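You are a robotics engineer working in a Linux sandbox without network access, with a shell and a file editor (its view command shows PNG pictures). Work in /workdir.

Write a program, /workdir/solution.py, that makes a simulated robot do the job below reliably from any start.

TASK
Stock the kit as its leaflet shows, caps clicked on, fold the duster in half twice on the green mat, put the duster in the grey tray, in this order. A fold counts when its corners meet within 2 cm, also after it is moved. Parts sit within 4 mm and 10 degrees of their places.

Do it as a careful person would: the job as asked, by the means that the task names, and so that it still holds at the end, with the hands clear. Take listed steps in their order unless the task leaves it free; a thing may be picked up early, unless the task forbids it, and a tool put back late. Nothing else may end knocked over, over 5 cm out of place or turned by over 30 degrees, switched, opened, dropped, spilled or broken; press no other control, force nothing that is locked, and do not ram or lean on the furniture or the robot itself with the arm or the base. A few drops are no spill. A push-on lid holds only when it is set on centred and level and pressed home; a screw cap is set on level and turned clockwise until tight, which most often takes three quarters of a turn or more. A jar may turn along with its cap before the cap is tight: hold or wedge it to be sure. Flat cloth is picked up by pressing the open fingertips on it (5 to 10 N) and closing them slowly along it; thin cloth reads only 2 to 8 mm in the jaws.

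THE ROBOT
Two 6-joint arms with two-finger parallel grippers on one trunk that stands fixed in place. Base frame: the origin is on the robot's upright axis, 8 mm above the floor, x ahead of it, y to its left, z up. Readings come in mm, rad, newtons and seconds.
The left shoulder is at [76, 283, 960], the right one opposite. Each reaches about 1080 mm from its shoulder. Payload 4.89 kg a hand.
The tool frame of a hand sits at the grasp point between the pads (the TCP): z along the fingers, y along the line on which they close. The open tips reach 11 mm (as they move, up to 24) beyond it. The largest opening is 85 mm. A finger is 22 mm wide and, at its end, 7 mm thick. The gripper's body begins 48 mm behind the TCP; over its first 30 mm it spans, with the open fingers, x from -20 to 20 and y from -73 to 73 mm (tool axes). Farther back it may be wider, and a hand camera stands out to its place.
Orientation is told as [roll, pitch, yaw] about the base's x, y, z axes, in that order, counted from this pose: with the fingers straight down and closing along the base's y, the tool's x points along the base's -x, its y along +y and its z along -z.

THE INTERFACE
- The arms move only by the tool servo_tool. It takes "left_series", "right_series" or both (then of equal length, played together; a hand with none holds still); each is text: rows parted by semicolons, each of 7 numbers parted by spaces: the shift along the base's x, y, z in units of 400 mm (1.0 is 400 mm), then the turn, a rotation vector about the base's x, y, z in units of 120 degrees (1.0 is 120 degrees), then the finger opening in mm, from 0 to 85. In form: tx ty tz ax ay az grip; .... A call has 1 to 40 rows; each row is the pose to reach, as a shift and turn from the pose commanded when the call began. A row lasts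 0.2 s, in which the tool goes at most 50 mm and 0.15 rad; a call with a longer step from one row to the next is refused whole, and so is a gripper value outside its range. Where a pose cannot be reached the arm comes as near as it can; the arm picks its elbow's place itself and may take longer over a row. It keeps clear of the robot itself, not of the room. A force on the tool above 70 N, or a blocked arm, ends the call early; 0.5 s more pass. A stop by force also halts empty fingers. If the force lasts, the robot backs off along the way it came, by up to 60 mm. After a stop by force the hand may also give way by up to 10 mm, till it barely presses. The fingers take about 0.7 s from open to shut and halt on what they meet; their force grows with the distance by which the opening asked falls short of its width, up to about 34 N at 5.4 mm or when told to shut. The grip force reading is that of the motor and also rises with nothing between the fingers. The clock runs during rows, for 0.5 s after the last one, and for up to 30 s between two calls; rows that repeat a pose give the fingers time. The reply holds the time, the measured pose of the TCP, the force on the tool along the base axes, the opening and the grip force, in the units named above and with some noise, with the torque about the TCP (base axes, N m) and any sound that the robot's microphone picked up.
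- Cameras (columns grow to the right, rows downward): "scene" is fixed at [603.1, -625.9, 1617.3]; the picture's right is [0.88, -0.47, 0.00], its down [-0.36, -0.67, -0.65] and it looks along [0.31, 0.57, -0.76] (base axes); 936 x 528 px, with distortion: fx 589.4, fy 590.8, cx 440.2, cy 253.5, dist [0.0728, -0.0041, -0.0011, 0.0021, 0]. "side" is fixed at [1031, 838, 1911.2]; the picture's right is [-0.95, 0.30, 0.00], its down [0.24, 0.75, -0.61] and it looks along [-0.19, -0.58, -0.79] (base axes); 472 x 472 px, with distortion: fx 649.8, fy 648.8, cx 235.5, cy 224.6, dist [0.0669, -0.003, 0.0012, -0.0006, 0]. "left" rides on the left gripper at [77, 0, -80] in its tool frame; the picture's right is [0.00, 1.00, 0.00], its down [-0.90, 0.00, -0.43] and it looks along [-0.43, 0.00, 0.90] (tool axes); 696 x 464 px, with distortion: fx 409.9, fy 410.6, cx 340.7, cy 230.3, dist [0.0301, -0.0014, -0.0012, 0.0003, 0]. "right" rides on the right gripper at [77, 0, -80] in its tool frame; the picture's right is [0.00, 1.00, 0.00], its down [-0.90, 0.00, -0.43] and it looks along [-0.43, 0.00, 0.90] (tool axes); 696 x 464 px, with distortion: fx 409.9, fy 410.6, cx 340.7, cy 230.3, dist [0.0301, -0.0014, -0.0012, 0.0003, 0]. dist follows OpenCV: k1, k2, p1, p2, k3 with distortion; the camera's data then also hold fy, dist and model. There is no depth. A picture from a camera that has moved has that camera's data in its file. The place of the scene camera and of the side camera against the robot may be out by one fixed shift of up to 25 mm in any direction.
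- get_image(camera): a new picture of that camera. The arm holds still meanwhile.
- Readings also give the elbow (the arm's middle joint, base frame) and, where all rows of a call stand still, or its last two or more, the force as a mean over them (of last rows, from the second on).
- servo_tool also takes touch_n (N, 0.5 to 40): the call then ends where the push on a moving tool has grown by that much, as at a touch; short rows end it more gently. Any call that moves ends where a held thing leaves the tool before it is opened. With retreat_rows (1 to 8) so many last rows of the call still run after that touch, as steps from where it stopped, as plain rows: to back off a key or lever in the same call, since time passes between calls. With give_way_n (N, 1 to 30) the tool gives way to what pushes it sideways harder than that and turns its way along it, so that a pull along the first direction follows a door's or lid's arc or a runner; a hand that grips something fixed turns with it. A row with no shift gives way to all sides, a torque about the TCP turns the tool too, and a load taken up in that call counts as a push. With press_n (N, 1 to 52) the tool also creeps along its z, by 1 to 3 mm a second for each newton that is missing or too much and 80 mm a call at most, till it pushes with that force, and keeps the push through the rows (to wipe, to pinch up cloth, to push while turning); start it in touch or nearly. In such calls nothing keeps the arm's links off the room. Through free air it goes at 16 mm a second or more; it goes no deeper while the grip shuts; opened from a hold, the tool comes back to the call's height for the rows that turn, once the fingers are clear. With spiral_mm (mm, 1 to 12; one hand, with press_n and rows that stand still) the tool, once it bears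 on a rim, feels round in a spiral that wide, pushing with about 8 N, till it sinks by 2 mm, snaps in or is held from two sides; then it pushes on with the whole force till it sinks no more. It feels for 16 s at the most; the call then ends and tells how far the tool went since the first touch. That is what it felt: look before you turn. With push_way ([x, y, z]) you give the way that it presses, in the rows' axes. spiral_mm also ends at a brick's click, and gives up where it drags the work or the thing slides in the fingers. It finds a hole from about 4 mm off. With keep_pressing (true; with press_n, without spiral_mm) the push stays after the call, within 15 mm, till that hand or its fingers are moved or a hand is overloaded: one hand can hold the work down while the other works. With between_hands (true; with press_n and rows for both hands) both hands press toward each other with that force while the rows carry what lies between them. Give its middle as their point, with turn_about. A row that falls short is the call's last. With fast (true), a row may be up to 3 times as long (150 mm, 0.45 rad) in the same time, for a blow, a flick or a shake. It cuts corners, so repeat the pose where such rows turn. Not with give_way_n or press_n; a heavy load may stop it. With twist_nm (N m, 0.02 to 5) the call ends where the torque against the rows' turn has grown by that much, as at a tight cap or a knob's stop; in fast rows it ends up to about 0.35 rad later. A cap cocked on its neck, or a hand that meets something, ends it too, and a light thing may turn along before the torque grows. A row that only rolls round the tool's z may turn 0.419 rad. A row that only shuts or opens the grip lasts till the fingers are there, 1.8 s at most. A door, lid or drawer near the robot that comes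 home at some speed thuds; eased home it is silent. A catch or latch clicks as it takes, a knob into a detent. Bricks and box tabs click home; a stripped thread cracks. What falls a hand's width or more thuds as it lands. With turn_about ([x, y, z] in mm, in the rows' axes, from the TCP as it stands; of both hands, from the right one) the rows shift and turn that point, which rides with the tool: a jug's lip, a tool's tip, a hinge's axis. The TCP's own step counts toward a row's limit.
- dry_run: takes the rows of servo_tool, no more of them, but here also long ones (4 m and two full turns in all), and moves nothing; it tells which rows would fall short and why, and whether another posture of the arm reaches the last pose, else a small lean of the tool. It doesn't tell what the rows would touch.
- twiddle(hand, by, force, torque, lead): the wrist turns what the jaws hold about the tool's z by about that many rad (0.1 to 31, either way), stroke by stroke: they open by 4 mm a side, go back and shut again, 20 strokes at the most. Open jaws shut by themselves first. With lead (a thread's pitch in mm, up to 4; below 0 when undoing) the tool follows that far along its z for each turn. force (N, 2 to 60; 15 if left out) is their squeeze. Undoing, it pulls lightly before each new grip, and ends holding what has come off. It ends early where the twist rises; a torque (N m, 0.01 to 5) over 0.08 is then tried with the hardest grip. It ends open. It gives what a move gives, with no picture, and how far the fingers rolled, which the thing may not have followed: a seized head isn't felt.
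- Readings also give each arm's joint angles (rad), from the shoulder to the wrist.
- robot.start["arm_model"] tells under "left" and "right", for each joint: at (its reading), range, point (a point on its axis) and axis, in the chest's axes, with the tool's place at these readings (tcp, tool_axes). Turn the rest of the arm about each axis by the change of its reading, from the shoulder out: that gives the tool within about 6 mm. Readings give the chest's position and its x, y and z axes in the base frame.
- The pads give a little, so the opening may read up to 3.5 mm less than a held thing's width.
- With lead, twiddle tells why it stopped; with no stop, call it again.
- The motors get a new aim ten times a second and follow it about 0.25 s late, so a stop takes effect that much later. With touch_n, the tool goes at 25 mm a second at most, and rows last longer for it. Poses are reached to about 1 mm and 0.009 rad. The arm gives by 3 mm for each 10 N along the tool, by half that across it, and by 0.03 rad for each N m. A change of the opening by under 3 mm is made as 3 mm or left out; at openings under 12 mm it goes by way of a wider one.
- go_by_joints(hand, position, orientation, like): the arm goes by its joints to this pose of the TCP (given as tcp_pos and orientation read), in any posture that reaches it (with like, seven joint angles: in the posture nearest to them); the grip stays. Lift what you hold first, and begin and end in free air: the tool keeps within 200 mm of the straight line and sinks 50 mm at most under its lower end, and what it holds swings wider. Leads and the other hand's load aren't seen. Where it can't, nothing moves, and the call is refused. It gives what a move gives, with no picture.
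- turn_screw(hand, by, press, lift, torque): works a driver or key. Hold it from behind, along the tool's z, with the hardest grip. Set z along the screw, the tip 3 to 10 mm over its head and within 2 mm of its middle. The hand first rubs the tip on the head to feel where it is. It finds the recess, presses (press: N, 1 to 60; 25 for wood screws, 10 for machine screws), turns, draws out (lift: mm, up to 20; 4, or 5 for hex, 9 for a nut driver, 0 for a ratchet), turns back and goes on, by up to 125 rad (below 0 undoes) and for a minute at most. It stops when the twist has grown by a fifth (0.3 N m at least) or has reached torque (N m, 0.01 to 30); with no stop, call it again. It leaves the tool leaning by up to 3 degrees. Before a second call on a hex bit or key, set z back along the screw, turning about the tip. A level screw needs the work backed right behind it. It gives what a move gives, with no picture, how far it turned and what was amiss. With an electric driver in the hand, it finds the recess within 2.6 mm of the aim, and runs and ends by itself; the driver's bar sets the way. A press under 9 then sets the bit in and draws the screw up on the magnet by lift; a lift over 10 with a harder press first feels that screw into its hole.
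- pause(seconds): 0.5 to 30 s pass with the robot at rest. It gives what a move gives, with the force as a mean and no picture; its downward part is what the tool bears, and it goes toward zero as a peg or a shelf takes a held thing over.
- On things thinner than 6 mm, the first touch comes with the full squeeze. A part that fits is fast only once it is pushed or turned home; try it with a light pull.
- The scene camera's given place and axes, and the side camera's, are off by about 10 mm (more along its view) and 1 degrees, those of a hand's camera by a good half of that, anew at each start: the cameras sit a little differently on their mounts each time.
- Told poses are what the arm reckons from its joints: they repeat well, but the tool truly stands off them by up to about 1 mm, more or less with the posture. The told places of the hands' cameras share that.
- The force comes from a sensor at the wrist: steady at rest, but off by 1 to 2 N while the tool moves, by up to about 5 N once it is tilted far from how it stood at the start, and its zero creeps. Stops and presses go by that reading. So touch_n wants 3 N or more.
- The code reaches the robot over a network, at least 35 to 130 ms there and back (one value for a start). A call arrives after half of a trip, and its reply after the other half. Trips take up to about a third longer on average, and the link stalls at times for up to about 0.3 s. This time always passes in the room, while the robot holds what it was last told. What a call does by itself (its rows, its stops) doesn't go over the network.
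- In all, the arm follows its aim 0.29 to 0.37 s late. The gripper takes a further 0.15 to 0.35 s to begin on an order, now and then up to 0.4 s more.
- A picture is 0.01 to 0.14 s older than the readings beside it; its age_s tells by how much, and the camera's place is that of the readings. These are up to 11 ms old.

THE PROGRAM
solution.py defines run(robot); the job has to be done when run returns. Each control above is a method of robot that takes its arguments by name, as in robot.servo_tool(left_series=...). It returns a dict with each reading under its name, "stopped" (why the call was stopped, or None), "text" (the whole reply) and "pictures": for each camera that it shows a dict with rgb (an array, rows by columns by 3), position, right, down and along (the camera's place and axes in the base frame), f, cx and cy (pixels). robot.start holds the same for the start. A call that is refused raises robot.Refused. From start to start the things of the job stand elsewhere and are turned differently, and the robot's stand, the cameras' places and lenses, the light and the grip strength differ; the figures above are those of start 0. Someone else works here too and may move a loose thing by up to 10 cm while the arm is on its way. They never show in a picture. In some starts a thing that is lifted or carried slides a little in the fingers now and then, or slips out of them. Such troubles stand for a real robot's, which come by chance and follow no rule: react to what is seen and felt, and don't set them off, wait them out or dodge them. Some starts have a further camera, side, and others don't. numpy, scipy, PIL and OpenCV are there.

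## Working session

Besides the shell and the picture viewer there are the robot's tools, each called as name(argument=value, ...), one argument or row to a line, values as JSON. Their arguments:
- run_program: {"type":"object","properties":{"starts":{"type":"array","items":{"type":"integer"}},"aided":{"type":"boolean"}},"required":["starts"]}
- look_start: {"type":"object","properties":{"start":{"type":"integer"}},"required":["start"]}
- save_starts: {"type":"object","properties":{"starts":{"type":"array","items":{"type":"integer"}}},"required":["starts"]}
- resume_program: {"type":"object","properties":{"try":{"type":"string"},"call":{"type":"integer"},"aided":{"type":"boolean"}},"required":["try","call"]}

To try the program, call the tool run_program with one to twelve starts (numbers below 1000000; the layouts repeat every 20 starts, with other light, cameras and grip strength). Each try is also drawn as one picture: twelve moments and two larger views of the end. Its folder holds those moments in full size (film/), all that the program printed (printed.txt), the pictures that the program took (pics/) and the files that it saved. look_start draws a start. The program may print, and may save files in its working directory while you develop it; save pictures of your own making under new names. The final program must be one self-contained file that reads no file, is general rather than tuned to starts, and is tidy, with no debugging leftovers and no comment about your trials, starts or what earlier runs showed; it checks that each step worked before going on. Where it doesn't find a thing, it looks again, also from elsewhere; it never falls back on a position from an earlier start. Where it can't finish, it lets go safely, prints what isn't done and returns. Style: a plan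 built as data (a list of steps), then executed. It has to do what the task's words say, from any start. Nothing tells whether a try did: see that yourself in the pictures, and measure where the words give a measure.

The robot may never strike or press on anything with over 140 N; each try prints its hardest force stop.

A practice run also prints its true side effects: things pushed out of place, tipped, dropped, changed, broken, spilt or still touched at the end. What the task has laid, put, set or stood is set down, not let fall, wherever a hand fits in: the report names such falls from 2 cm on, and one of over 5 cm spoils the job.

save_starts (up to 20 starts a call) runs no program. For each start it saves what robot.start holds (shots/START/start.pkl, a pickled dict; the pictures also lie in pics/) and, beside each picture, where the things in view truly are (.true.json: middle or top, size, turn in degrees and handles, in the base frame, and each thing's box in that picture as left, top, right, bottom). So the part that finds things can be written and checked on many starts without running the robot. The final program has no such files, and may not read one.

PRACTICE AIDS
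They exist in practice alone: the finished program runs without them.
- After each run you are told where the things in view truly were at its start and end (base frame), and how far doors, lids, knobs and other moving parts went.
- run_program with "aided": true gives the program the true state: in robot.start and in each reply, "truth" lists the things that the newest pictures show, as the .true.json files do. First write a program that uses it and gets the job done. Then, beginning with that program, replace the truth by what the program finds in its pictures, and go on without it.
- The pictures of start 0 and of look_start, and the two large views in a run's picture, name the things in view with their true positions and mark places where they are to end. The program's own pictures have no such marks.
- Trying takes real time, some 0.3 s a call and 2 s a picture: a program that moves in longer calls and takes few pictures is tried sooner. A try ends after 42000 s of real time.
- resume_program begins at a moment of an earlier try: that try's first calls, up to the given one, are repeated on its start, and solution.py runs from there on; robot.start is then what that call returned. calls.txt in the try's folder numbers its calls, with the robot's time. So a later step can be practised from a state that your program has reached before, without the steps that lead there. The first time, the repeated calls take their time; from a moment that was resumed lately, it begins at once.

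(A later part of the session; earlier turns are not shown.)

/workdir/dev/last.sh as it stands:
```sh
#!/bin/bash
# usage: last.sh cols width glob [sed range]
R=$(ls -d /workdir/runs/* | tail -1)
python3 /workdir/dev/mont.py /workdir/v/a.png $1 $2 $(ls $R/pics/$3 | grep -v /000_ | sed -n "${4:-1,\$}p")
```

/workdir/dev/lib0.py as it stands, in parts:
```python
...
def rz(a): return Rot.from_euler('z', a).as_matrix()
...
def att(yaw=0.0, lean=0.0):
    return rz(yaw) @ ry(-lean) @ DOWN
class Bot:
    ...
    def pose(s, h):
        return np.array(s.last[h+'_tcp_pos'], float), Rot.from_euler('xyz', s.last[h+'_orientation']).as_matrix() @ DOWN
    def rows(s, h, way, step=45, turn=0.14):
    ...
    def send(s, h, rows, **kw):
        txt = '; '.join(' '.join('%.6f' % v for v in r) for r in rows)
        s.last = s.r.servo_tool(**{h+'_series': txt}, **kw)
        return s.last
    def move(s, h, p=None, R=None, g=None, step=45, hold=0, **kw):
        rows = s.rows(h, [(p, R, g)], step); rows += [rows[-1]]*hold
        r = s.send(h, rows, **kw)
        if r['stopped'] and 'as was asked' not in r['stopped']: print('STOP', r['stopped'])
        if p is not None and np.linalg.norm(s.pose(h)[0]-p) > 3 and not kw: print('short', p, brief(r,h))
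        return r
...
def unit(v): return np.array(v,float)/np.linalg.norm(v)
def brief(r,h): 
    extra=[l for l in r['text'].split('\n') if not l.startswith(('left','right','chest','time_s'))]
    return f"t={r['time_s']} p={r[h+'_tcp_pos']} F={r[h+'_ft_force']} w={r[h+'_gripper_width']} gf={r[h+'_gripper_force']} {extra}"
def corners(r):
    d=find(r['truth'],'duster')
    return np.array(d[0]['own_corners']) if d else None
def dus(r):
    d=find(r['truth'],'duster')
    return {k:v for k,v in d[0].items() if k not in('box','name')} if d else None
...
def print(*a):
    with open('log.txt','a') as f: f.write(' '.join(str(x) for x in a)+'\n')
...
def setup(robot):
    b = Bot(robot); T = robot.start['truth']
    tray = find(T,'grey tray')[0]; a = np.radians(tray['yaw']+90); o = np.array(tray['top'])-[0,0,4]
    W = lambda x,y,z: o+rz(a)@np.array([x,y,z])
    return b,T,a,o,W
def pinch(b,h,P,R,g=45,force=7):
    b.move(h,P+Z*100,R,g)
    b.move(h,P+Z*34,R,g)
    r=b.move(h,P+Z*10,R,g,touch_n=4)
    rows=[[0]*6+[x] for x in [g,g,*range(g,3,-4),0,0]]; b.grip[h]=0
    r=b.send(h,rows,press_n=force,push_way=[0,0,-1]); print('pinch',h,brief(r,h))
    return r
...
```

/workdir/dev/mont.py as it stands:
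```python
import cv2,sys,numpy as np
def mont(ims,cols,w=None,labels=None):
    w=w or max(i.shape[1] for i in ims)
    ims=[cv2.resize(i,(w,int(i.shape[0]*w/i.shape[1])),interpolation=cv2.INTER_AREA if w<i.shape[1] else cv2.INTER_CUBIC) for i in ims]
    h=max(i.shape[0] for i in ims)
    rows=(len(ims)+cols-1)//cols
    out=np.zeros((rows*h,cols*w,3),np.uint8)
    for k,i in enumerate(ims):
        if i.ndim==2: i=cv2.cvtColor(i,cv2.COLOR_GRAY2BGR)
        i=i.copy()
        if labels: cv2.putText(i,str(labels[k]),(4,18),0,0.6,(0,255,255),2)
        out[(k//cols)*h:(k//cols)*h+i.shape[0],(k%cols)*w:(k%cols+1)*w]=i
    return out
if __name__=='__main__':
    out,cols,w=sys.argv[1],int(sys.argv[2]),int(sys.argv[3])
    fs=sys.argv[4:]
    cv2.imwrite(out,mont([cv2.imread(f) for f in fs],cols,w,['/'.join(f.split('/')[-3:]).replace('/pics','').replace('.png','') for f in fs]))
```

run_program(
  starts=[14],
  aided=true,
)

```text
start 14: the program ran to its end; ended at 26 s after 19 calls; force stops 0; side effects: none; picture: runs/005_start14/film.png
truly, at the start (base frame, mm): contact cleaner bottle middle [538.0, 260.0, 780.0], turned 92.0 degrees; screen cleaner bottle middle [615.0, 291.0, 780.0], turned -157.0 degrees; swab tube middle [932.0, 198.0, 780.0], turned -75.0 degrees; soft brush middle [700.0, 261.0, 798.0], turned -134.0 degrees; brass brush middle [744.0, 220.0, 798.0], turned -134.0 degrees; contact pen middle [787.0, 179.0, 795.0], turned -134.0 degrees; bottle cap middle [859.0, 192.0, 749.0], turned -73.0 degrees; bottle cap middle [627.0, 356.0, 749.0], turned -21.0 degrees; bottle cap middle [497.0, 128.0, 749.0], turned 77.0 degrees; pen cap middle [739.0, 336.0, 749.0], turned -98.0 degrees; duster middle [607.0, -305.0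, 743.0], its own corners [[459.0, -125.0, 742.0], [419.0, -450.0, 742.0], [753.0, -479.0, 742.0], [788.0, -179.0, 742.0]], 96% lying open; green mat top [599.0, -330.0, 741.0], turned -105.0 degrees; grey tray top [628.0, 35.0, 744.0], turned -105.0 degrees; brush holder middle [744.0, 220.0, 754.0], turned -134.0 degrees; small microphone middle [754.0, 431.0, 755.0], turned -103.0 degrees; small microphone middle [646.0, 459.0, 755.0], turned -108.0 degrees
truly, at the end (base frame, mm): contact cleaner bottle middle [538.0, 260.0, 780.0], turned 92.0 degrees; screen cleaner bottle middle [615.0, 291.0, 780.0], turned -157.0 degrees; swab tube middle [932.0, 198.0, 780.0], turned -75.0 degrees; soft brush middle [700.0, 261.0, 798.0], turned -134.0 degrees; brass brush middle [744.0, 220.0, 798.0], turned -134.0 degrees; contact pen middle [787.0, 179.0, 795.0], turned -134.0 degrees; bottle cap middle [859.0, 192.0, 749.0], turned -73.0 degrees; bottle cap middle [627.0, 356.0, 749.0], turned -21.0 degrees; bottle cap middle [497.0, 128.0, 749.0], turned 77.0 degrees; pen cap middle [739.0, 336.0, 749.0], turned -98.0 degrees; duster middle [597.0, -394.0, 746.0], its own corners [[590.0, -352.0, 746.0], [421.0, -447.0, 742.0], [752.0, -479.0, 742.0], [605.0, -336.0, 753.0]], 43% lying open; green mat top [599.0, -330.0, 741.0], turned -105.0 degrees; grey tray top [628.0, 35.0, 744.0], turned -105.0 degrees; spare battery pack middle [662.0, 579.0, 783.0], turned -105.0 degrees; spare battery pack middle [712.0, 566.0, 783.0], turned -105.0 degrees
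```

```bash
cd /workdir; R=$(ls -d runs/* | tail -1); cut -c1-250 $R/log.txt; dev/last.sh 3 600 '*.png'
```

```text
pinch right t=13.5 p=[611.3, -174.8, 767.0] F=[0.4, 0.7, 6.6] w=1.9 gf=41.6 []
short [ 609.8 -190.   810. ] t=14.6 p=[609.8, -190.6, 806.7] F=[-1.4, -1.3, -0.4] w=1.9 gf=42.3 []
1.9 ([[487, -117, 742], [421, -447, 742], [752, -479, 742], [775, -172, 742]], 794.0, 0.9, {})
1.9 ([[589, -215, 745], [421, -447, 742], [752, -479, 742], [668, -199, 742]], 868.0, 0.7, {})
1.9 ([[604, -306, 765], [421, -447, 742], [752, -479, 742], [608, -296, 742]], 888.0, 0.53, {})
1.9 ([[596, -344, 748], [421, -447, 742], [752, -479, 742], [606, -325, 757]], 848.0, 0.44, {})
1.9 ([[592, -353, 746], [421, -447, 742], [752, -479, 742], [605, -336, 753]], 784.0, 0.42, {})
([[590, -352, 746], [421, -447, 742], [752, -479, 742], [605, -336, 753]], 776.0, 0.43, {})
```

View /workdir/v/a.png

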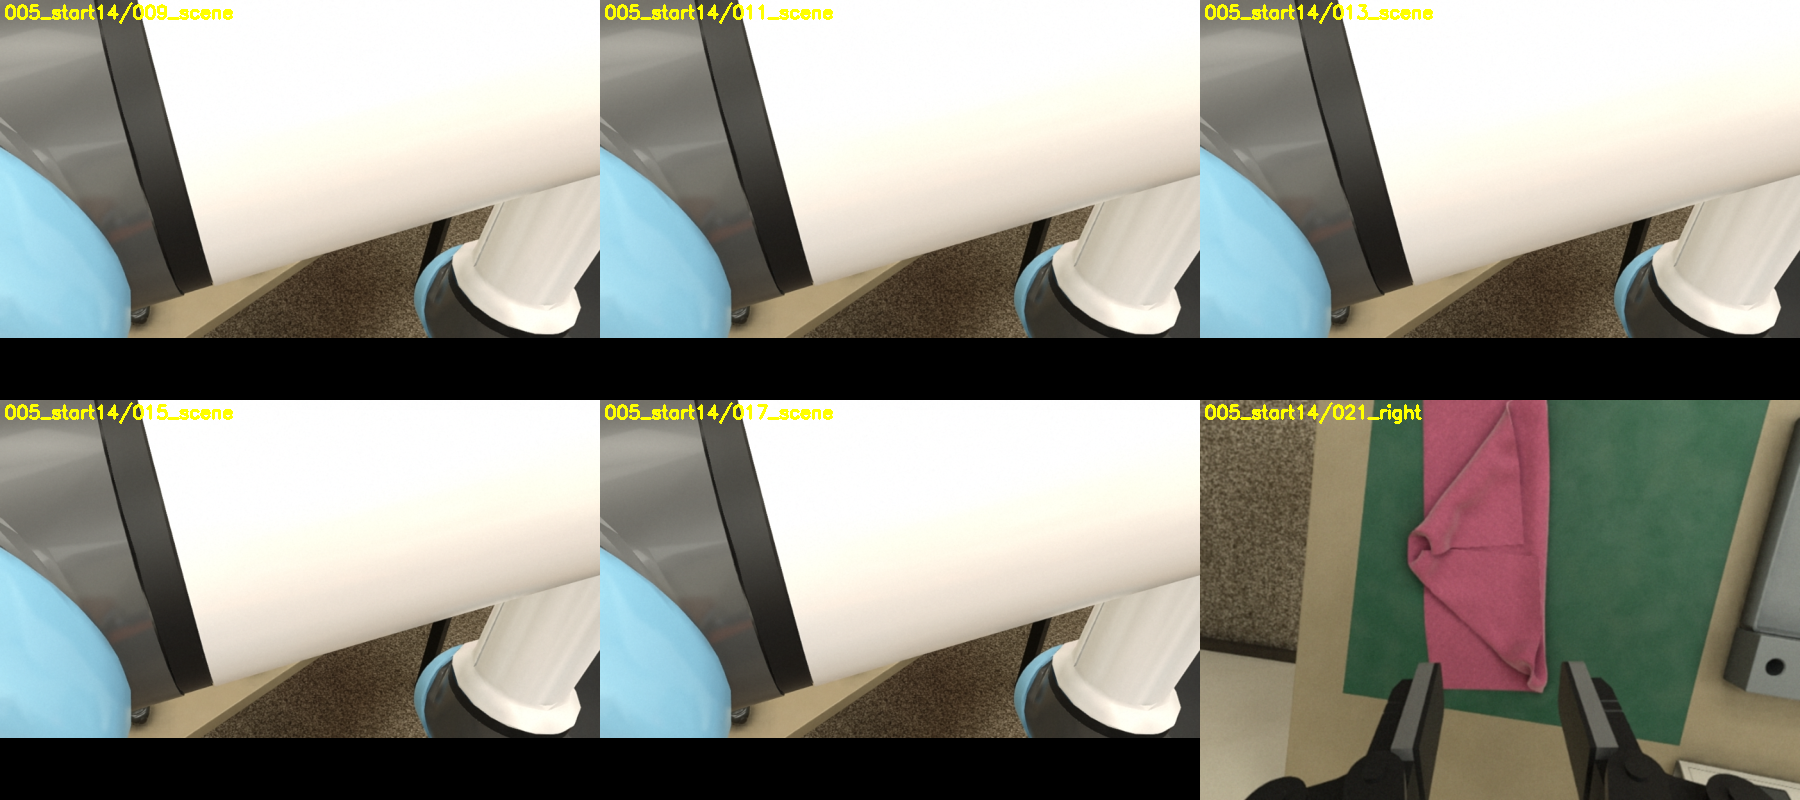

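```bash
cd /workdir; cat >> dev/lib0.py <<'E'
def both(b, way, step=30, **kw):
    """way: list of (pl,Rl,pr,Rr)"""
    H=('left','right'); start={h:b.pose(h) for h in H}; cur=dict(start); out={h:[] for h in H}
    for w in way:
        tgt={'left':(w[0],w[1]),'right':(w[2],w[3])}
        n=1; rv={}
        for h in H:
            rv[h]=Rot.from_matrix(tgt[h][1]@cur[h][1].T).as_rotvec()
            n=int(max(n,np.ceil(np.linalg.norm(tgt[h][0]-cur[h][0])/step),np.ceil(np.linalg.norm(rv[h])/0.14)))
        for k in range(1,n+1):
            for h in H:
                pk=cur[h][0]+(tgt[h][0]-cur[h][0])*k/n; Rk=Rot.from_rotvec(rv[h]*k/n).as_matrix()@cur[h][1]
                out[h].append([*((pk-start[h][0])/400),*(Rot.from_matrix(Rk@start[h][1].T).as_rotvec()/np.radians(120)),b.grip[h]])
        cur=tgt
    b.last=r=b.r.servo_tool(**{h+'_series':'; '.join(' '.join('%.6f'%v for v in x) for x in out[h]) for h in H},**kw)
    for h in H:
        if np.linalg.norm(b.pose(h)[0]-cur[h][0])>5: print('short',h,cur[h][0],brief(r,h))
    return r
def snap(robot,*cams):
    for c in cams: r=robot.get_image(camera=c)
    return r
E
cat > dev/e2.py <<'E'
def run(robot):
    b,T,a,o,W=setup(robot)
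    M=lambda x,y,z: W(x+65,y-360,z)
    def rel(r):
        d=dus(r)
        return (((np.array(d['own_corners'])-M(0,0,0))@rz(a)).round().astype(int).tolist(),d['top_z']-o[2],d['lies_open']) if d else None
    C=corners(robot.start); C[:,2]=o[2]
    e=unit(C[0]-C[1]); u=np.cross(e,Z); yaw=np.arctan2(u[1],u[0]); g=40
    PL=C[0]-e*12+u*(g/2+8); PR=C[1]+e*12+u*(g/2+8)
    pinch(b,'left',PL,att(yaw-np.pi/2),g); pinch(b,'right',PR,att(yaw+np.pi/2),g)
    snap(robot,'left','right')
    half=(335-24)/2-2; y0=20
    def at(x,z): return (M(x,y0+half,z+24),att(a-np.pi/2),M(x,y0-half,z+24),att(a+np.pi/2))
    r=both(b,[(PL+Z*70,att(yaw-np.pi/2),PR+Z*70,att(yaw+np.pi/2)),at(-150,200),at(-170,335)]); print(rel(r),r['left_gripper_width'],r['right_gripper_width'],r['left_ft_force'])
    r=snap(robot,'side'); print(rel(r))
    r=both(b,[at(-190,315)],15); print(rel(r))
    r=both(b,[at(-150,275),at(-20,145)],15); print(rel(r))
    snap(robot,'side','left','right')
    r=both(b,[at(-60,110),at(-130,45)],15); print(rel(r))
    snap(robot,'left','right')
    C=corners(r); C[:,2]=o[2]; e=unit(C[3]-C[2]); u=np.cross(e,Z); m=(C[2]+C[3])/2+u*(g/2+8)
    r=both(b,[(m+e*half+Z*31,att(a-np.pi/2),m-e*half+Z*31,att(a+np.pi/2))],10); print(rel(r),r['left_ft_force'],r['right_ft_force'])
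    snap(robot,'left')
    b.grip={'left':45,'right':45}
    r=both(b,[(*b.pose('left'),*b.pose('right'))]*3); print(rel(r))
    r=both(b,[at(-140,150)]); print(rel(r))
    snap(robot,'side','left','right')
E
cat dev/lib0.py dev/e2.py > solution.py
```

```text
(no output)
```

run_program(
  starts=[14],
  aided=true,
)

```text
start 14: the program ran to its end; ended at 40 s after 27 calls; force stops 0; side effects: none; picture: runs/006_start14/film.png
truly, at the start (base frame, mm): contact cleaner bottle middle [538.0, 260.0, 780.0], turned 92.0 degrees; screen cleaner bottle middle [615.0, 291.0, 780.0], turned -157.0 degrees; swab tube middle [932.0, 198.0, 780.0], turned -75.0 degrees; soft brush middle [700.0, 261.0, 798.0], turned -134.0 degrees; brass brush middle [744.0, 220.0, 798.0], turned -134.0 degrees; contact pen middle [787.0, 179.0, 795.0], turned -134.0 degrees; bottle cap middle [859.0, 192.0, 749.0], turned -73.0 degrees; bottle cap middle [627.0, 356.0, 749.0], turned -21.0 degrees; bottle cap middle [497.0, 128.0, 749.0], turned 77.0 degrees; pen cap middle [739.0, 336.0, 749.0], turned -98.0 degrees; duster middle [607.0, -305.0, 743.0], its own corners [[459.0, -125.0, 742.0], [419.0, -450.0, 742.0], [753.0, -479.0, 742.0], [788.0, -179.0, 742.0]], 96% lying open; green mat top [599.0, -330.0, 741.0], turned -105.0 degrees; grey tray top [628.0, 35.0, 744.0], turned -105.0 degrees; brush holder middle [744.0, 220.0, 754.0], turned -134.0 degrees; small microphone middle [754.0, 431.0, 755.0], turned -103.0 degrees; small microphone middle [646.0, 459.0, 755.0], turned -108.0 degrees
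truly, at the end (base frame, mm): contact cleaner bottle middle [538.0, 260.0, 780.0], turned 92.0 degrees; screen cleaner bottle middle [615.0, 291.0, 780.0], turned -157.0 degrees; swab tube middle [932.0, 198.0, 780.0], turned -75.0 degrees; soft brush middle [700.0, 261.0, 798.0], turned -134.0 degrees; brass brush middle [744.0, 220.0, 798.0], turned -134.0 degrees; contact pen middle [787.0, 179.0, 795.0], turned -134.0 degrees; bottle cap middle [859.0, 192.0, 749.0], turned -73.0 degrees; bottle cap middle [627.0, 356.0, 749.0], turned -21.0 degrees; bottle cap middle [497.0, 128.0, 749.0], turned 77.0 degrees; pen cap middle [739.0, 336.0, 749.0], turned -98.0 degrees; duster middle [506.0, -284.0, 744.0], its own corners [[493.0, -113.0, 743.0], [402.0, -428.0, 742.0], [388.0, -420.0, 742.0], [476.0, -107.0, 742.0]], 49% lying open; green mat top [599.0, -330.0, 741.0], turned -105.0 degrees; grey tray top [628.0, 35.0, 744.0], turned -105.0 degrees; cleaning kit middle [659.0, 27.0, 760.0], turned -105.0 degrees; brush holder middle [744.0, 220.0, 754.0], turned -134.0 degrees
```

```bash
cd /workdir; R=$(ls -d runs/* | tail -1); cut -c1-250 $R/log.txt; dev/last.sh 4 450 '*.png'
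```

```text
pinch left t=9.9 p=[486.2, -139.9, 766.8] F=[0.5, -1.0, 7.0] w=2.4 gf=41.7 []
pinch right t=20.9 p=[448.5, -441.4, 767.8] F=[0.0, -0.6, 1.7] w=2.4 gf=41.8 []
([[-175, 184, 320], [-175, -145, 318], [-189, -139, 38], [-185, 186, 43]], np.float64(346.0), 0.12) 2.4 2.4 [-0.3, 0.3, 0.0]
([[-175, 184, 320], [-175, -145, 318], [-178, -139, 37], [-170, 186, 42]], np.float64(346.0), 0.1)
([[-196, 185, 301], [-195, -145, 301], [-204, -142, 20], [-196, 183, 23]], np.float64(327.0), 0.1)
([[-27, 186, 131], [-26, -145, 130], [-179, -142, 2], [-175, 183, 2]], np.float64(157.0), 0.52)
([[-136, 186, 31], [-135, -145, 30], [-179, -142, 2], [-175, 183, 2]], np.float64(57.0), 0.5)
short left [ 500.5 -123.3  771. ] t=34.8 p=[500.1, -124.6, 776.3] F=[-2.5, -1.4, 10.7] w=2.4 gf=41.8 []
([[-156, 181, 4], [-164, -146, 2], [-179, -142, 2], [-175, 183, 2]], np.float64(26.0), 0.48) [-2.5, -1.4, 10.7] [-0.5, -0.6, 0.1]
([[-157, 182, 3], [-163, -146, 2], [-179, -142, 2], [-175, 183, 2]], np.float64(29.0), 0.49)
short left [ 507.3 -125.7  914. ] t=39.4 p=[507.5, -123.8, 907.9] F=[-0.2, 0.1, -0.2] w=44.9 gf=0.0 []
([[-157, 182, 3], [-163, -146, 2], [-179, -142, 2], [-175, 183, 2]], np.float64(29.0), 0.49)
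```

View /workdir/v/a.png

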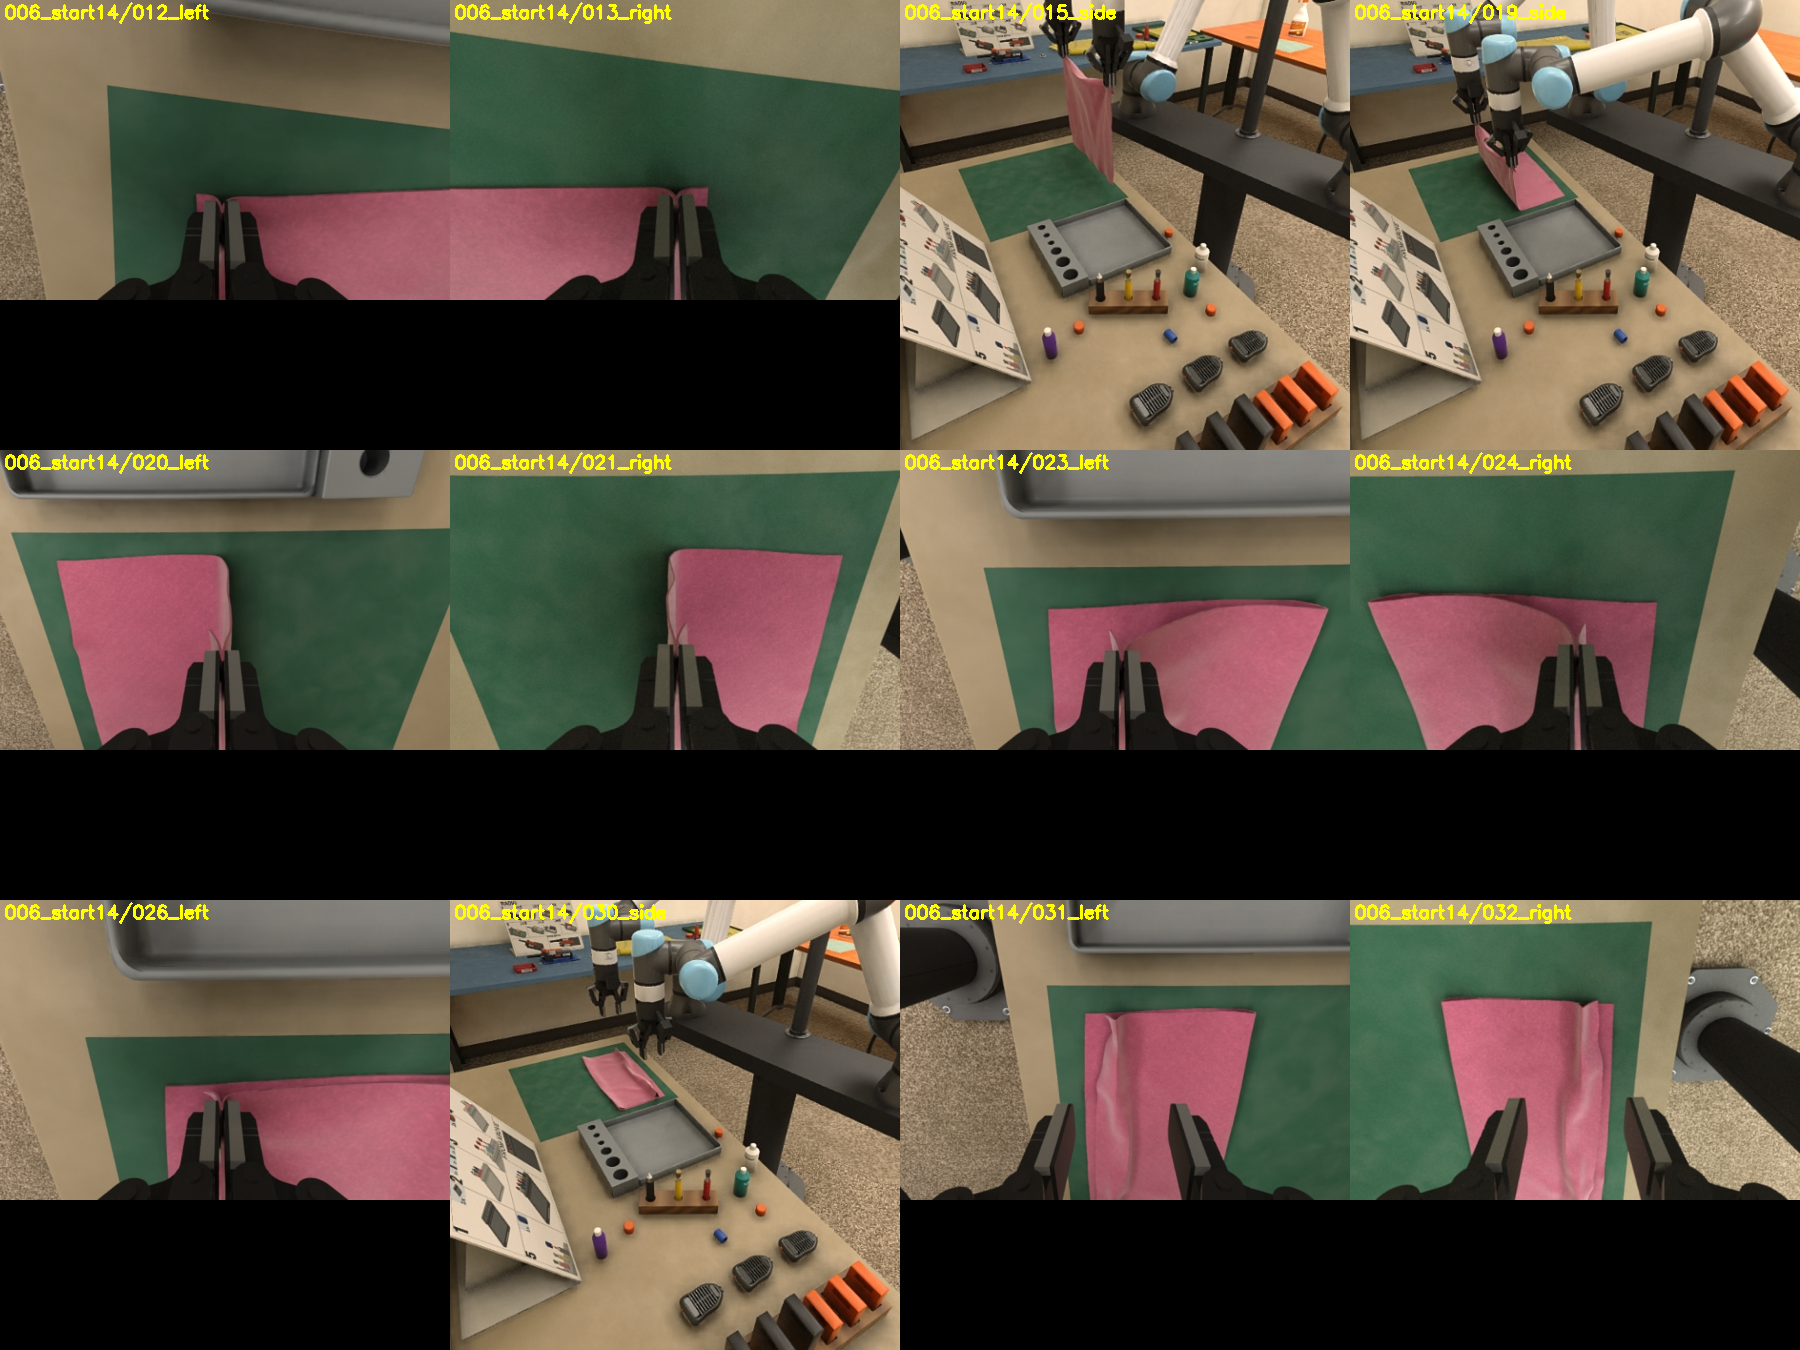

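```bash
cd /workdir; python3 - <<'E'
s=open('dev/lib0.py').read()
s=s.replace("""        return np.array(s.last[h+'_tcp_pos'], float), Rot""","""        f=np.array(s.last[h+'_ft_force']); f=f*(np.linalg.norm(f)>3)
        return np.array(s.last[h+'_tcp_pos'], float)-f*[.15,.15,.3], Rot""")
s+='''
def spread(b,h,out,g=44,force=5):
    p,R=b.pose(h)
    b.move(h,p-Z*12,R,touch_n=3)
    rows=[[*(out*x/2/400),0,0,0,x] for x in [0,0,*range(12,g+1,4),g]]; b.grip[h]=g
    r=b.send(h,rows,press_n=force,push_way=[0,0,-1]); print('spread',h,brief(r,h))
    return r
def up(b,h,d): p,R=b.pose(h); return b.move(h,p+Z*d,R)
'''
open('dev/lib0.py','w').write(s)
E
cat > dev/e2.py <<'E'
def run(robot):
    b,T,a,o,W=setup(robot)
    M=lambda x,y,z: W(x+65,y-360,z)
    def rel(r):
        d=dus(r)
        return (((np.array(d['own_corners'])-M(0,0,0))@rz(a)).round().astype(int).tolist(),float(d['top_z']-o[2]),d['lies_open']) if d else None
    C=corners(robot.start); C[:,2]=o[2]
    e=unit(C[0]-C[1]); u=np.cross(e,Z); yaw=np.arctan2(u[1],u[0]); g=40
    PL=C[0]-e*12+u*(g/2+8); PR=C[1]+e*12+u*(g/2+8)
    pinch(b,'left',PL,att(yaw-np.pi/2),g); pinch(b,'right',PR,att(yaw+np.pi/2),g)
    half=(330-24)/2; y0=20
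    def at(x,z): return (M(x,y0+half,z+24),att(a-np.pi/2),M(x,y0-half,z+24),att(a+np.pi/2))
    r=both(b,[(PL+Z*70,att(yaw-np.pi/2),PR+Z*70,att(yaw+np.pi/2)),at(-150,200),at(-180,315)]); print(rel(r))
    for k in range(3): print(rel(robot.pause(seconds=0.7)))
    r=both(b,[at(-180,290),at(-150,270),at(-20,145)],15); print(rel(r))
    r=both(b,[at(-50,110),at(-110,45)],15); print(rel(r))
    C=corners(r); C[:,2]=o[2]; e=unit(C[3]-C[2]); u=np.cross(e,Z); m=(C[2]+C[3])/2
    def at2(d,z): return (m+u*d+e*half+Z*(z+24),att(a-np.pi/2),m+u*d-e*half+Z*(z+24),att(a+np.pi/2))
    r=both(b,[at2(34,22),at2(36,15),at2(48,8)],8); print(rel(r),r['left_ft_force'],r['right_ft_force'])
    snap(robot,'left','right')
    for h,f in(('left',5),('right',3)):
        r=spread(b,h,-u,44,f); print(rel(r)); snap(robot,h)
    up(b,'left',150);up(b,'right',150)
    r=snap(robot,'left','right'); print(rel(r), dus(r)['corners'])
    # two-layer pinch
    C=corners(r); C[:,2]=o[2]
    P=(C[0]+C[3])/2+u*14-e*28
    pinch(b,'left',P,att(a),40); snap(robot,'left')
    r=up(b,'left',60); print(rel(r),r['left_gripper_width']); snap(robot,'left')
    P=(C[1]+C[2])/2+u*150+e*28
    pinch(b,'right',P,att(a),40); snap(robot,'right')
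    r=up(b,'right',60); print(rel(r),r['right_gripper_width']); snap(robot,'right')
E
cat dev/lib0.py dev/e2.py > solution.py
```

```text
(no output)
```

run_program(
  starts=[14],
  aided=true,
)

```text
start 14: the program ran to its end; ended at 78 s after 41 calls; force stops 0; side effects: kit cloth is still touched; picture: runs/007_start14/film.png
truly, at the start (base frame, mm): contact cleaner bottle middle [538.0, 260.0, 780.0], turned 92.0 degrees; screen cleaner bottle middle [615.0, 291.0, 780.0], turned -157.0 degrees; swab tube middle [932.0, 198.0, 780.0], turned -75.0 degrees; soft brush middle [700.0, 261.0, 798.0], turned -134.0 degrees; brass brush middle [744.0, 220.0, 798.0], turned -134.0 degrees; contact pen middle [787.0, 179.0, 795.0], turned -134.0 degrees; bottle cap middle [859.0, 192.0, 749.0], turned -73.0 degrees; bottle cap middle [627.0, 356.0, 749.0], turned -21.0 degrees; bottle cap middle [497.0, 128.0, 749.0], turned 77.0 degrees; pen cap middle [739.0, 336.0, 749.0], turned -98.0 degrees; duster middle [607.0, -305.0, 743.0], its own corners [[459.0, -125.0, 742.0], [419.0, -450.0, 742.0], [753.0, -479.0, 742.0], [788.0, -179.0, 742.0]], 96% lying open; green mat top [599.0, -330.0, 741.0], turned -105.0 degrees; grey tray top [628.0, 35.0, 744.0], turned -105.0 degrees; brush holder middle [744.0, 220.0, 754.0], turned -134.0 degrees; small microphone middle [754.0, 431.0, 755.0], turned -103.0 degrees; small microphone middle [646.0, 459.0, 755.0], turned -108.0 degrees
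truly, at the end (base frame, mm): contact cleaner bottle middle [538.0, 260.0, 780.0], turned 92.0 degrees; screen cleaner bottle middle [615.0, 291.0, 780.0], turned -157.0 degrees; swab tube middle [932.0, 198.0, 780.0], turned -75.0 degrees; soft brush middle [700.0, 261.0, 798.0], turned -134.0 degrees; brass brush middle [744.0, 220.0, 798.0], turned -134.0 degrees; contact pen middle [787.0, 179.0, 795.0], turned -134.0 degrees; bottle cap middle [859.0, 192.0, 749.0], turned -73.0 degrees; bottle cap middle [627.0, 356.0, 749.0], turned -21.0 degrees; bottle cap middle [497.0, 128.0, 749.0], turned 77.0 degrees; pen cap middle [739.0, 336.0, 749.0], turned -98.0 degrees; duster middle [507.0, -287.0, 765.0], its own corners [[474.0, -131.0, 786.0], [407.0, -415.0, 745.0], [408.0, -433.0, 742.0], [486.0, -114.0, 742.0]], 42% lying open; green mat top [599.0, -330.0, 741.0], turned -105.0 degrees; grey tray top [628.0, 35.0, 744.0], turned -105.0 degrees; cleaning kit middle [659.0, 27.0, 760.0], turned -105.0 degrees; brush holder middle [744.0, 220.0, 754.0], turned -134.0 degrees
```

```bash
cd /workdir; R=$(ls -d runs/* | tail -1); cut -c1-250 $R/log.txt; dev/last.sh 4 450 '*.png'
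```

```text
pinch left t=9.9 p=[486.2, -139.9, 766.8] F=[0.5, -1.0, 7.0] w=2.4 gf=41.7 []
pinch right t=20.9 p=[448.5, -441.4, 767.8] F=[0.0, -0.6, 1.7] w=2.4 gf=41.8 []
([[-186, 184, 300], [-185, -145, 298], [-223, -140, 20], [-204, 184, 22]], 326.0, 0.16)
([[-186, 185, 300], [-186, -144, 298], [-188, -140, 17], [-178, 186, 22]], 327.0, 0.1)
([[-186, 185, 300], [-186, -144, 298], [-180, -140, 17], [-170, 186, 22]], 327.0, 0.1)
([[-186, 185, 300], [-186, -144, 298], [-184, -140, 17], [-174, 186, 22]], 327.0, 0.1)
([[-25, 185, 131], [-24, -144, 129], [-174, -142, 2], [-172, 184, 2]], 157.0, 0.52)
([[-115, 185, 31], [-115, -145, 31], [-174, -142, 2], [-172, 184, 2]], 57.0, 0.5)
([[-138, 186, 3], [-140, -144, 3], [-174, -142, 2], [-172, 184, 2]], 26.0, 0.5) [-0.3, 0.0, 0.1] [-1.5, -0.7, 0.7]
spread left t=41.7 p=[501.6, -124.2, 765.6] F=[2.0, -1.0, 4.5] w=43.9 gf=0.7 []
([[-168, 185, 2], [-140, -144, 3], [-174, -142, 2], [-174, 184, 1]], 25.0, 0.5)
spread right t=46.0 p=[420.7, -419.1, 766.1] F=[0.2, -0.2, 1.2] w=43.9 gf=0.3 []
([[-170, 186, 3], [-171, -144, 3], [-175, -142, 2], [-174, 184, 2]], 15.0, 0.5)
([[-170, 186, 4], [-171, -145, 4], [-174, -142, 2], [-174, 184, 2]], 12.0, 0.51) [[477.0, -107.0, 742.0], [393.0, -422.0, 742.0], [549.0, -470.0, 745.0], [637.0, -144.0, 746.0]]
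pinch left t=60.4 p=[486.4, -137.6, 767.7] F=[0.1, 0.4, 7.2] w=2.4 gf=42.1 []
([[-171, 161, 46], [-194, -124, 2], [-174, -142, 2], [-173, 184, 2]], 72.0, 0.48) 2.4
pinch right t=75.7 p=[546.4, -437.2, 767.7] F=[-1.1, -4.2, 7.0] w=6.7 gf=19.0 []
([[-171, 160, 46], [-162, -132, 5], [-156, -149, 2], [-164, 179, 2]], 74.0, 0.42) 1.7
```

View /workdir/v/a.png

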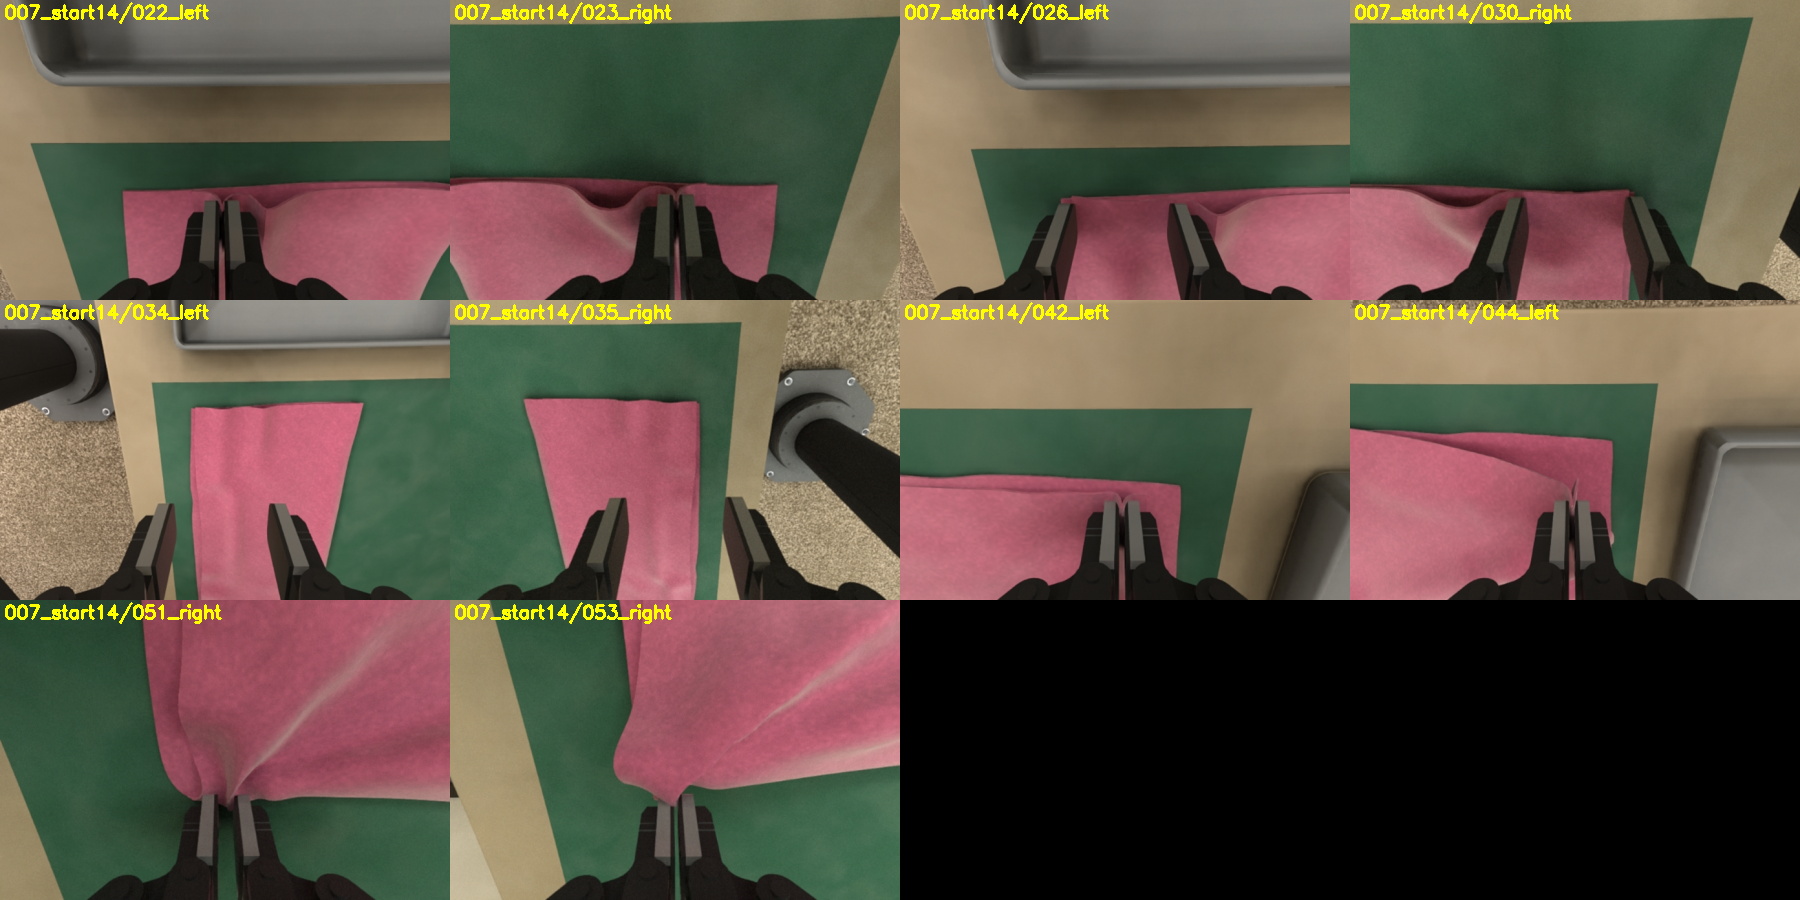

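```bash
cd /workdir; sed -n 26,32p runs/007_start14/calls.txt; cat >> dev/lib0.py <<'E'
def tip(g): return 24-13*(g/85)**2.6
def edge(b,h,E,out,yaw,g=44,tilt=4,gap=3,force=7,hold_inner=1.0):
    """E: point on the edge at mat height; out: unit outward."""
    R=Rot.from_rotvec(np.cross(Z,out)*np.radians(tilt)).as_matrix()@att(yaw)
    P=E+out*(gap-g/2)-R[:,2]*tip(g)
    b.move(h,P+Z*70,R,g); b.move(h,P+Z*12,R,g)
    r=b.move(h,P-Z*10,R,g,touch_n=4)
    rows=[[*(-out*(g-x)/2*hold_inner/400),0,0,0,x] for x in [g,g,*range(g,3,-4),0,0,0]]; b.grip[h]=0
    r=b.send(h,rows,press_n=force,push_way=[0,0,-1]); print('edge',h,brief(r,h))
    return r
def setup14(robot):
    b=Bot(robot); a=np.radians(-15); o=np.array([628,35,740.]); W = lambda x,y,z: o+rz(a)@np.array([x,y,z])
    M=lambda x,y,z: W(x+65,y-360,z)
    def rel(r):
        d=dus(r)
        return (((np.array(d['own_corners'])-M(0,0,0))@rz(a)).round().astype(int).tolist(),float(d['top_z']-o[2]),d['lies_open']) if d else None
    return b,a,o,W,M,rel
E
cat > dev/e3.py <<'E'
def run(robot):
    b,a,o,W,M,rel=setup14(robot)
    e=rz(a)[:,1]; u=rz(a)[:,0]
    snap(robot,'left')
    edge(b,'left',M(-160,185,0),e,a,44,4,3,7,1.0); snap(robot,'left')
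    edge(b,'right',M(-160,-144,0),-e,a,44,4,3,7,0.0); snap(robot,'right')
    for h in('left','right'):
        r=up(b,h,50); print(rel(r),r[h+'_gripper_width']); snap(robot,h)
E
cat dev/lib0.py dev/e3.py > solution.py
cat > dev/crop.py <<'E'
import sys,glob,cv2
sys.path.insert(0,'/workdir/dev')
from mont import mont
R=sorted(glob.glob('/workdir/runs/*'))[-1]
cols,w,x0,y0,x1,y1=map(int,sys.argv[1:7]); skip=int(sys.argv[7]) if len(sys.argv)>7 else 0
fs=[f for f in sorted(glob.glob(R+'/pics/*.png')) if '/000_' not in f][skip:]
cv2.imwrite('/workdir/v/a.png',mont([cv2.imread(f)[y0:y1,x0:x1] for f in fs],cols,w,[f.split('/')[-1][:-4] for f in fs]))
E
```

```text
26 49.2 s get_image
27 49.3 s get_image
28 52.4 s servo_tool
29 53.5 s servo_tool
30 54.9 s servo_tool
31 60.4 s servo_tool
32 60.4 s get_image
```

resume_program(
  try="007_start14",
  call=29,
  aided=true,
)

```text
start 14: the program ran to its end; ended at 79 s after 15 calls; force stops 0; side effects: kit cloth is still touched; picture: runs/008_start14/film.png
truly, at the start (base frame, mm): contact cleaner bottle middle [538.0, 260.0, 780.0], turned 92.0 degrees; screen cleaner bottle middle [615.0, 291.0, 780.0], turned -157.0 degrees; swab tube middle [932.0, 198.0, 780.0], turned -75.0 degrees; soft brush middle [700.0, 261.0, 798.0], turned -134.0 degrees; brass brush middle [744.0, 220.0, 798.0], turned -134.0 degrees; contact pen middle [787.0, 179.0, 795.0], turned -134.0 degrees; bottle cap middle [859.0, 192.0, 749.0], turned -73.0 degrees; bottle cap middle [627.0, 356.0, 749.0], turned -21.0 degrees; bottle cap middle [497.0, 128.0, 749.0], turned 77.0 degrees; pen cap middle [739.0, 336.0, 749.0], turned -98.0 degrees; duster middle [607.0, -305.0, 743.0], its own corners [[459.0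, -125.0, 742.0], [419.0, -450.0, 742.0], [753.0, -479.0, 742.0], [788.0, -179.0, 742.0]], 96% lying open; green mat top [599.0, -330.0, 741.0], turned -105.0 degrees; grey tray top [628.0, 35.0, 744.0], turned -105.0 degrees; brush holder middle [744.0, 220.0, 754.0], turned -134.0 degrees; small microphone middle [754.0, 431.0, 755.0], turned -103.0 degrees; small microphone middle [646.0, 459.0, 755.0], turned -108.0 degrees
truly, at the end (base frame, mm): contact cleaner bottle middle [538.0, 260.0, 780.0], turned 92.0 degrees; screen cleaner bottle middle [615.0, 291.0, 780.0], turned -157.0 degrees; swab tube middle [932.0, 198.0, 780.0], turned -75.0 degrees; soft brush middle [700.0, 261.0, 798.0], turned -134.0 degrees; brass brush middle [744.0, 220.0, 798.0], turned -134.0 degrees; contact pen middle [787.0, 179.0, 795.0], turned -134.0 degrees; bottle cap middle [859.0, 192.0, 749.0], turned -73.0 degrees; bottle cap middle [627.0, 356.0, 749.0], turned -21.0 degrees; bottle cap middle [497.0, 128.0, 749.0], turned 77.0 degrees; pen cap middle [739.0, 336.0, 749.0], turned -98.0 degrees; duster middle [501.0, -292.0, 763.0], its own corners [[473.0, -148.0, 801.0], [401.0, -405.0, 798.0], [398.0, -404.0, 789.0], [468.0, -148.0, 793.0]], 44% lying open; green mat top [599.0, -330.0, 741.0], turned -105.0 degrees; grey tray top [628.0, 35.0, 744.0], turned -105.0 degrees; cleaning kit middle [659.0, 27.0, 760.0], turned -105.0 degrees
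```

```bash
cd /workdir; R=$(ls -d runs/* | tail -1); cut -c1-250 $R/log.txt; ls $R/pics/*.png | xargs -n1 basename | xargs; python3 dev/crop.py 4 400 200 190 480 400 1
```

```text
edge left t=61.1 p=[481.9, -147.2, 767.2] F=[1.6, 5.1, 6.9] w=3.1 gf=41.6 []
edge right t=76.5 p=[410.8, -407.9, 767.5] F=[2.4, 10.2, 2.0] w=4.1 gf=14.2 []
([[-168, 142, 60], [-171, -123, 11], [-174, -123, 2], [-173, 141, 52]], 73.0, 0.46) 3.1
([[-167, 143, 61], [-170, -124, 58], [-174, -123, 49], [-172, 142, 53]], 74.0, 0.44) 3.6
039_left.png 046_left.png 053_right.png 055_left.png 057_right.png
```

View /workdir/v/a.png

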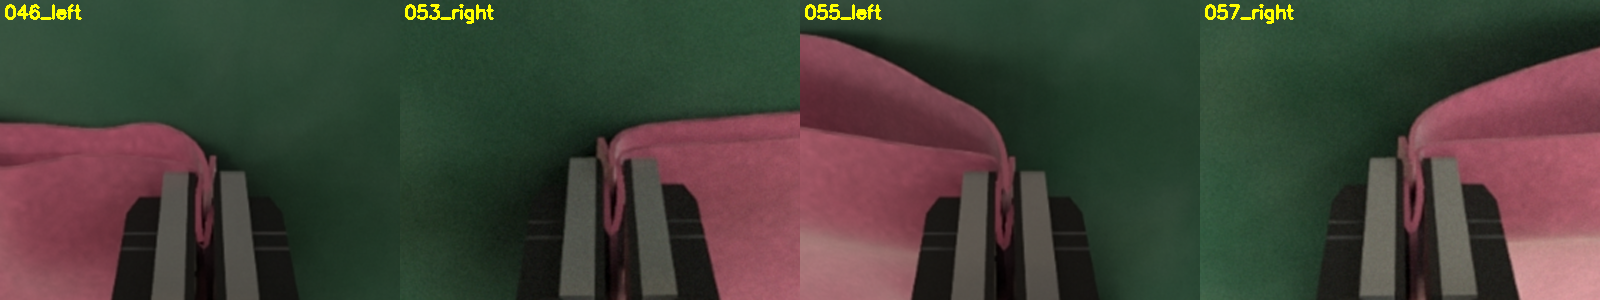

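```bash
cd /workdir; cat > dev/e3.py <<'E'
def run(robot):
    b,a,o,W,M,rel=setup14(robot)
    e=rz(a)[:,1]; u=rz(a)[:,0]
    snap(robot,'left')
    pinch(b,'left',M(-160,185-28,0),att(a),40,22); snap(robot,'left')
    edge(b,'right',M(-160,-144,0),-e,a,22,4,3,7,1.0); snap(robot,'right')
    for h in('left','right'):
        r=up(b,h,50); print(rel(r),r[h+'_gripper_width']); snap(robot,h)
E
cat dev/lib0.py dev/e3.py > solution.py
```

```text
(no output)
```

resume_program(
  try="007_start14",
  call=29,
  aided=true,
)

```text
start 14: the program ran to its end; ended at 77 s after 15 calls; force stops 0; side effects: kit cloth is still touched; picture: runs/009_start14/film.png
truly, at the start (base frame, mm): contact cleaner bottle middle [538.0, 260.0, 780.0], turned 92.0 degrees; screen cleaner bottle middle [615.0, 291.0, 780.0], turned -157.0 degrees; swab tube middle [932.0, 198.0, 780.0], turned -75.0 degrees; soft brush middle [700.0, 261.0, 798.0], turned -134.0 degrees; brass brush middle [744.0, 220.0, 798.0], turned -134.0 degrees; contact pen middle [787.0, 179.0, 795.0], turned -134.0 degrees; bottle cap middle [859.0, 192.0, 749.0], turned -73.0 degrees; bottle cap middle [627.0, 356.0, 749.0], turned -21.0 degrees; bottle cap middle [497.0, 128.0, 749.0], turned 77.0 degrees; pen cap middle [739.0, 336.0, 749.0], turned -98.0 degrees; duster middle [607.0, -305.0, 743.0], its own corners [[459.0, -125.0, 742.0], [419.0, -450.0, 742.0], [753.0, -479.0, 742.0], [788.0, -179.0, 742.0]], 96% lying open; green mat top [599.0, -330.0, 741.0], turned -105.0 degrees; grey tray top [628.0, 35.0, 744.0], turned -105.0 degrees; brush holder middle [744.0, 220.0, 754.0], turned -134.0 degrees; small microphone middle [754.0, 431.0, 755.0], turned -103.0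 degrees; small microphone middle [646.0, 459.0, 755.0], turned -108.0 degrees
truly, at the end (base frame, mm): contact cleaner bottle middle [538.0, 260.0, 780.0], turned 92.0 degrees; screen cleaner bottle middle [615.0, 291.0, 780.0], turned -157.0 degrees; swab tube middle [932.0, 198.0, 780.0], turned -75.0 degrees; soft brush middle [700.0, 261.0, 798.0], turned -134.0 degrees; brass brush middle [744.0, 220.0, 798.0], turned -134.0 degrees; contact pen middle [787.0, 179.0, 795.0], turned -134.0 degrees; bottle cap middle [859.0, 192.0, 749.0], turned -73.0 degrees; bottle cap middle [627.0, 356.0, 749.0], turned -21.0 degrees; bottle cap middle [497.0, 128.0, 749.0], turned 77.0 degrees; pen cap middle [739.0, 336.0, 749.0], turned -98.0 degrees; duster middle [508.0, -280.0, 749.0], its own corners [[477.0, -135.0, 778.0], [380.0, -401.0, 742.0], [392.0, -422.0, 742.0], [478.0, -107.0, 742.0]], 49% lying open; green mat top [599.0, -330.0, 741.0], turned -105.0 degrees; grey tray top [628.0, 35.0, 744.0], turned -105.0 degrees; cleaning kit middle [659.0, 27.0, 760.0], turned -105.0 degrees; brush holder middle [744.0, 220.0, 754.0], turned -134.0 degrees
```

```bash
cd /workdir; R=$(ls -d runs/* | tail -1); cut -c1-250 $R/log.txt; python3 dev/crop.py 4 400 200 190 480 400 1
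```

```text
pinch left t=65.6 p=[486.1, -136.6, 767.5] F=[2.2, 2.6, 21.2] w=2.9 gf=11.8 []
edge right t=74.0 p=[410.8, -411.5, 767.3] F=[-1.8, -2.9, 6.0] w=0.0 gf=33.5 []
([[-167, 158, 38], [-184, -126, 5], [-174, -142, 2], [-173, 184, 2]], 65.0, 0.49) 2.4
([[-167, 157, 38], [-192, -125, 2], [-175, -143, 2], [-173, 184, 2]], 65.0, 0.49) 0.0
```

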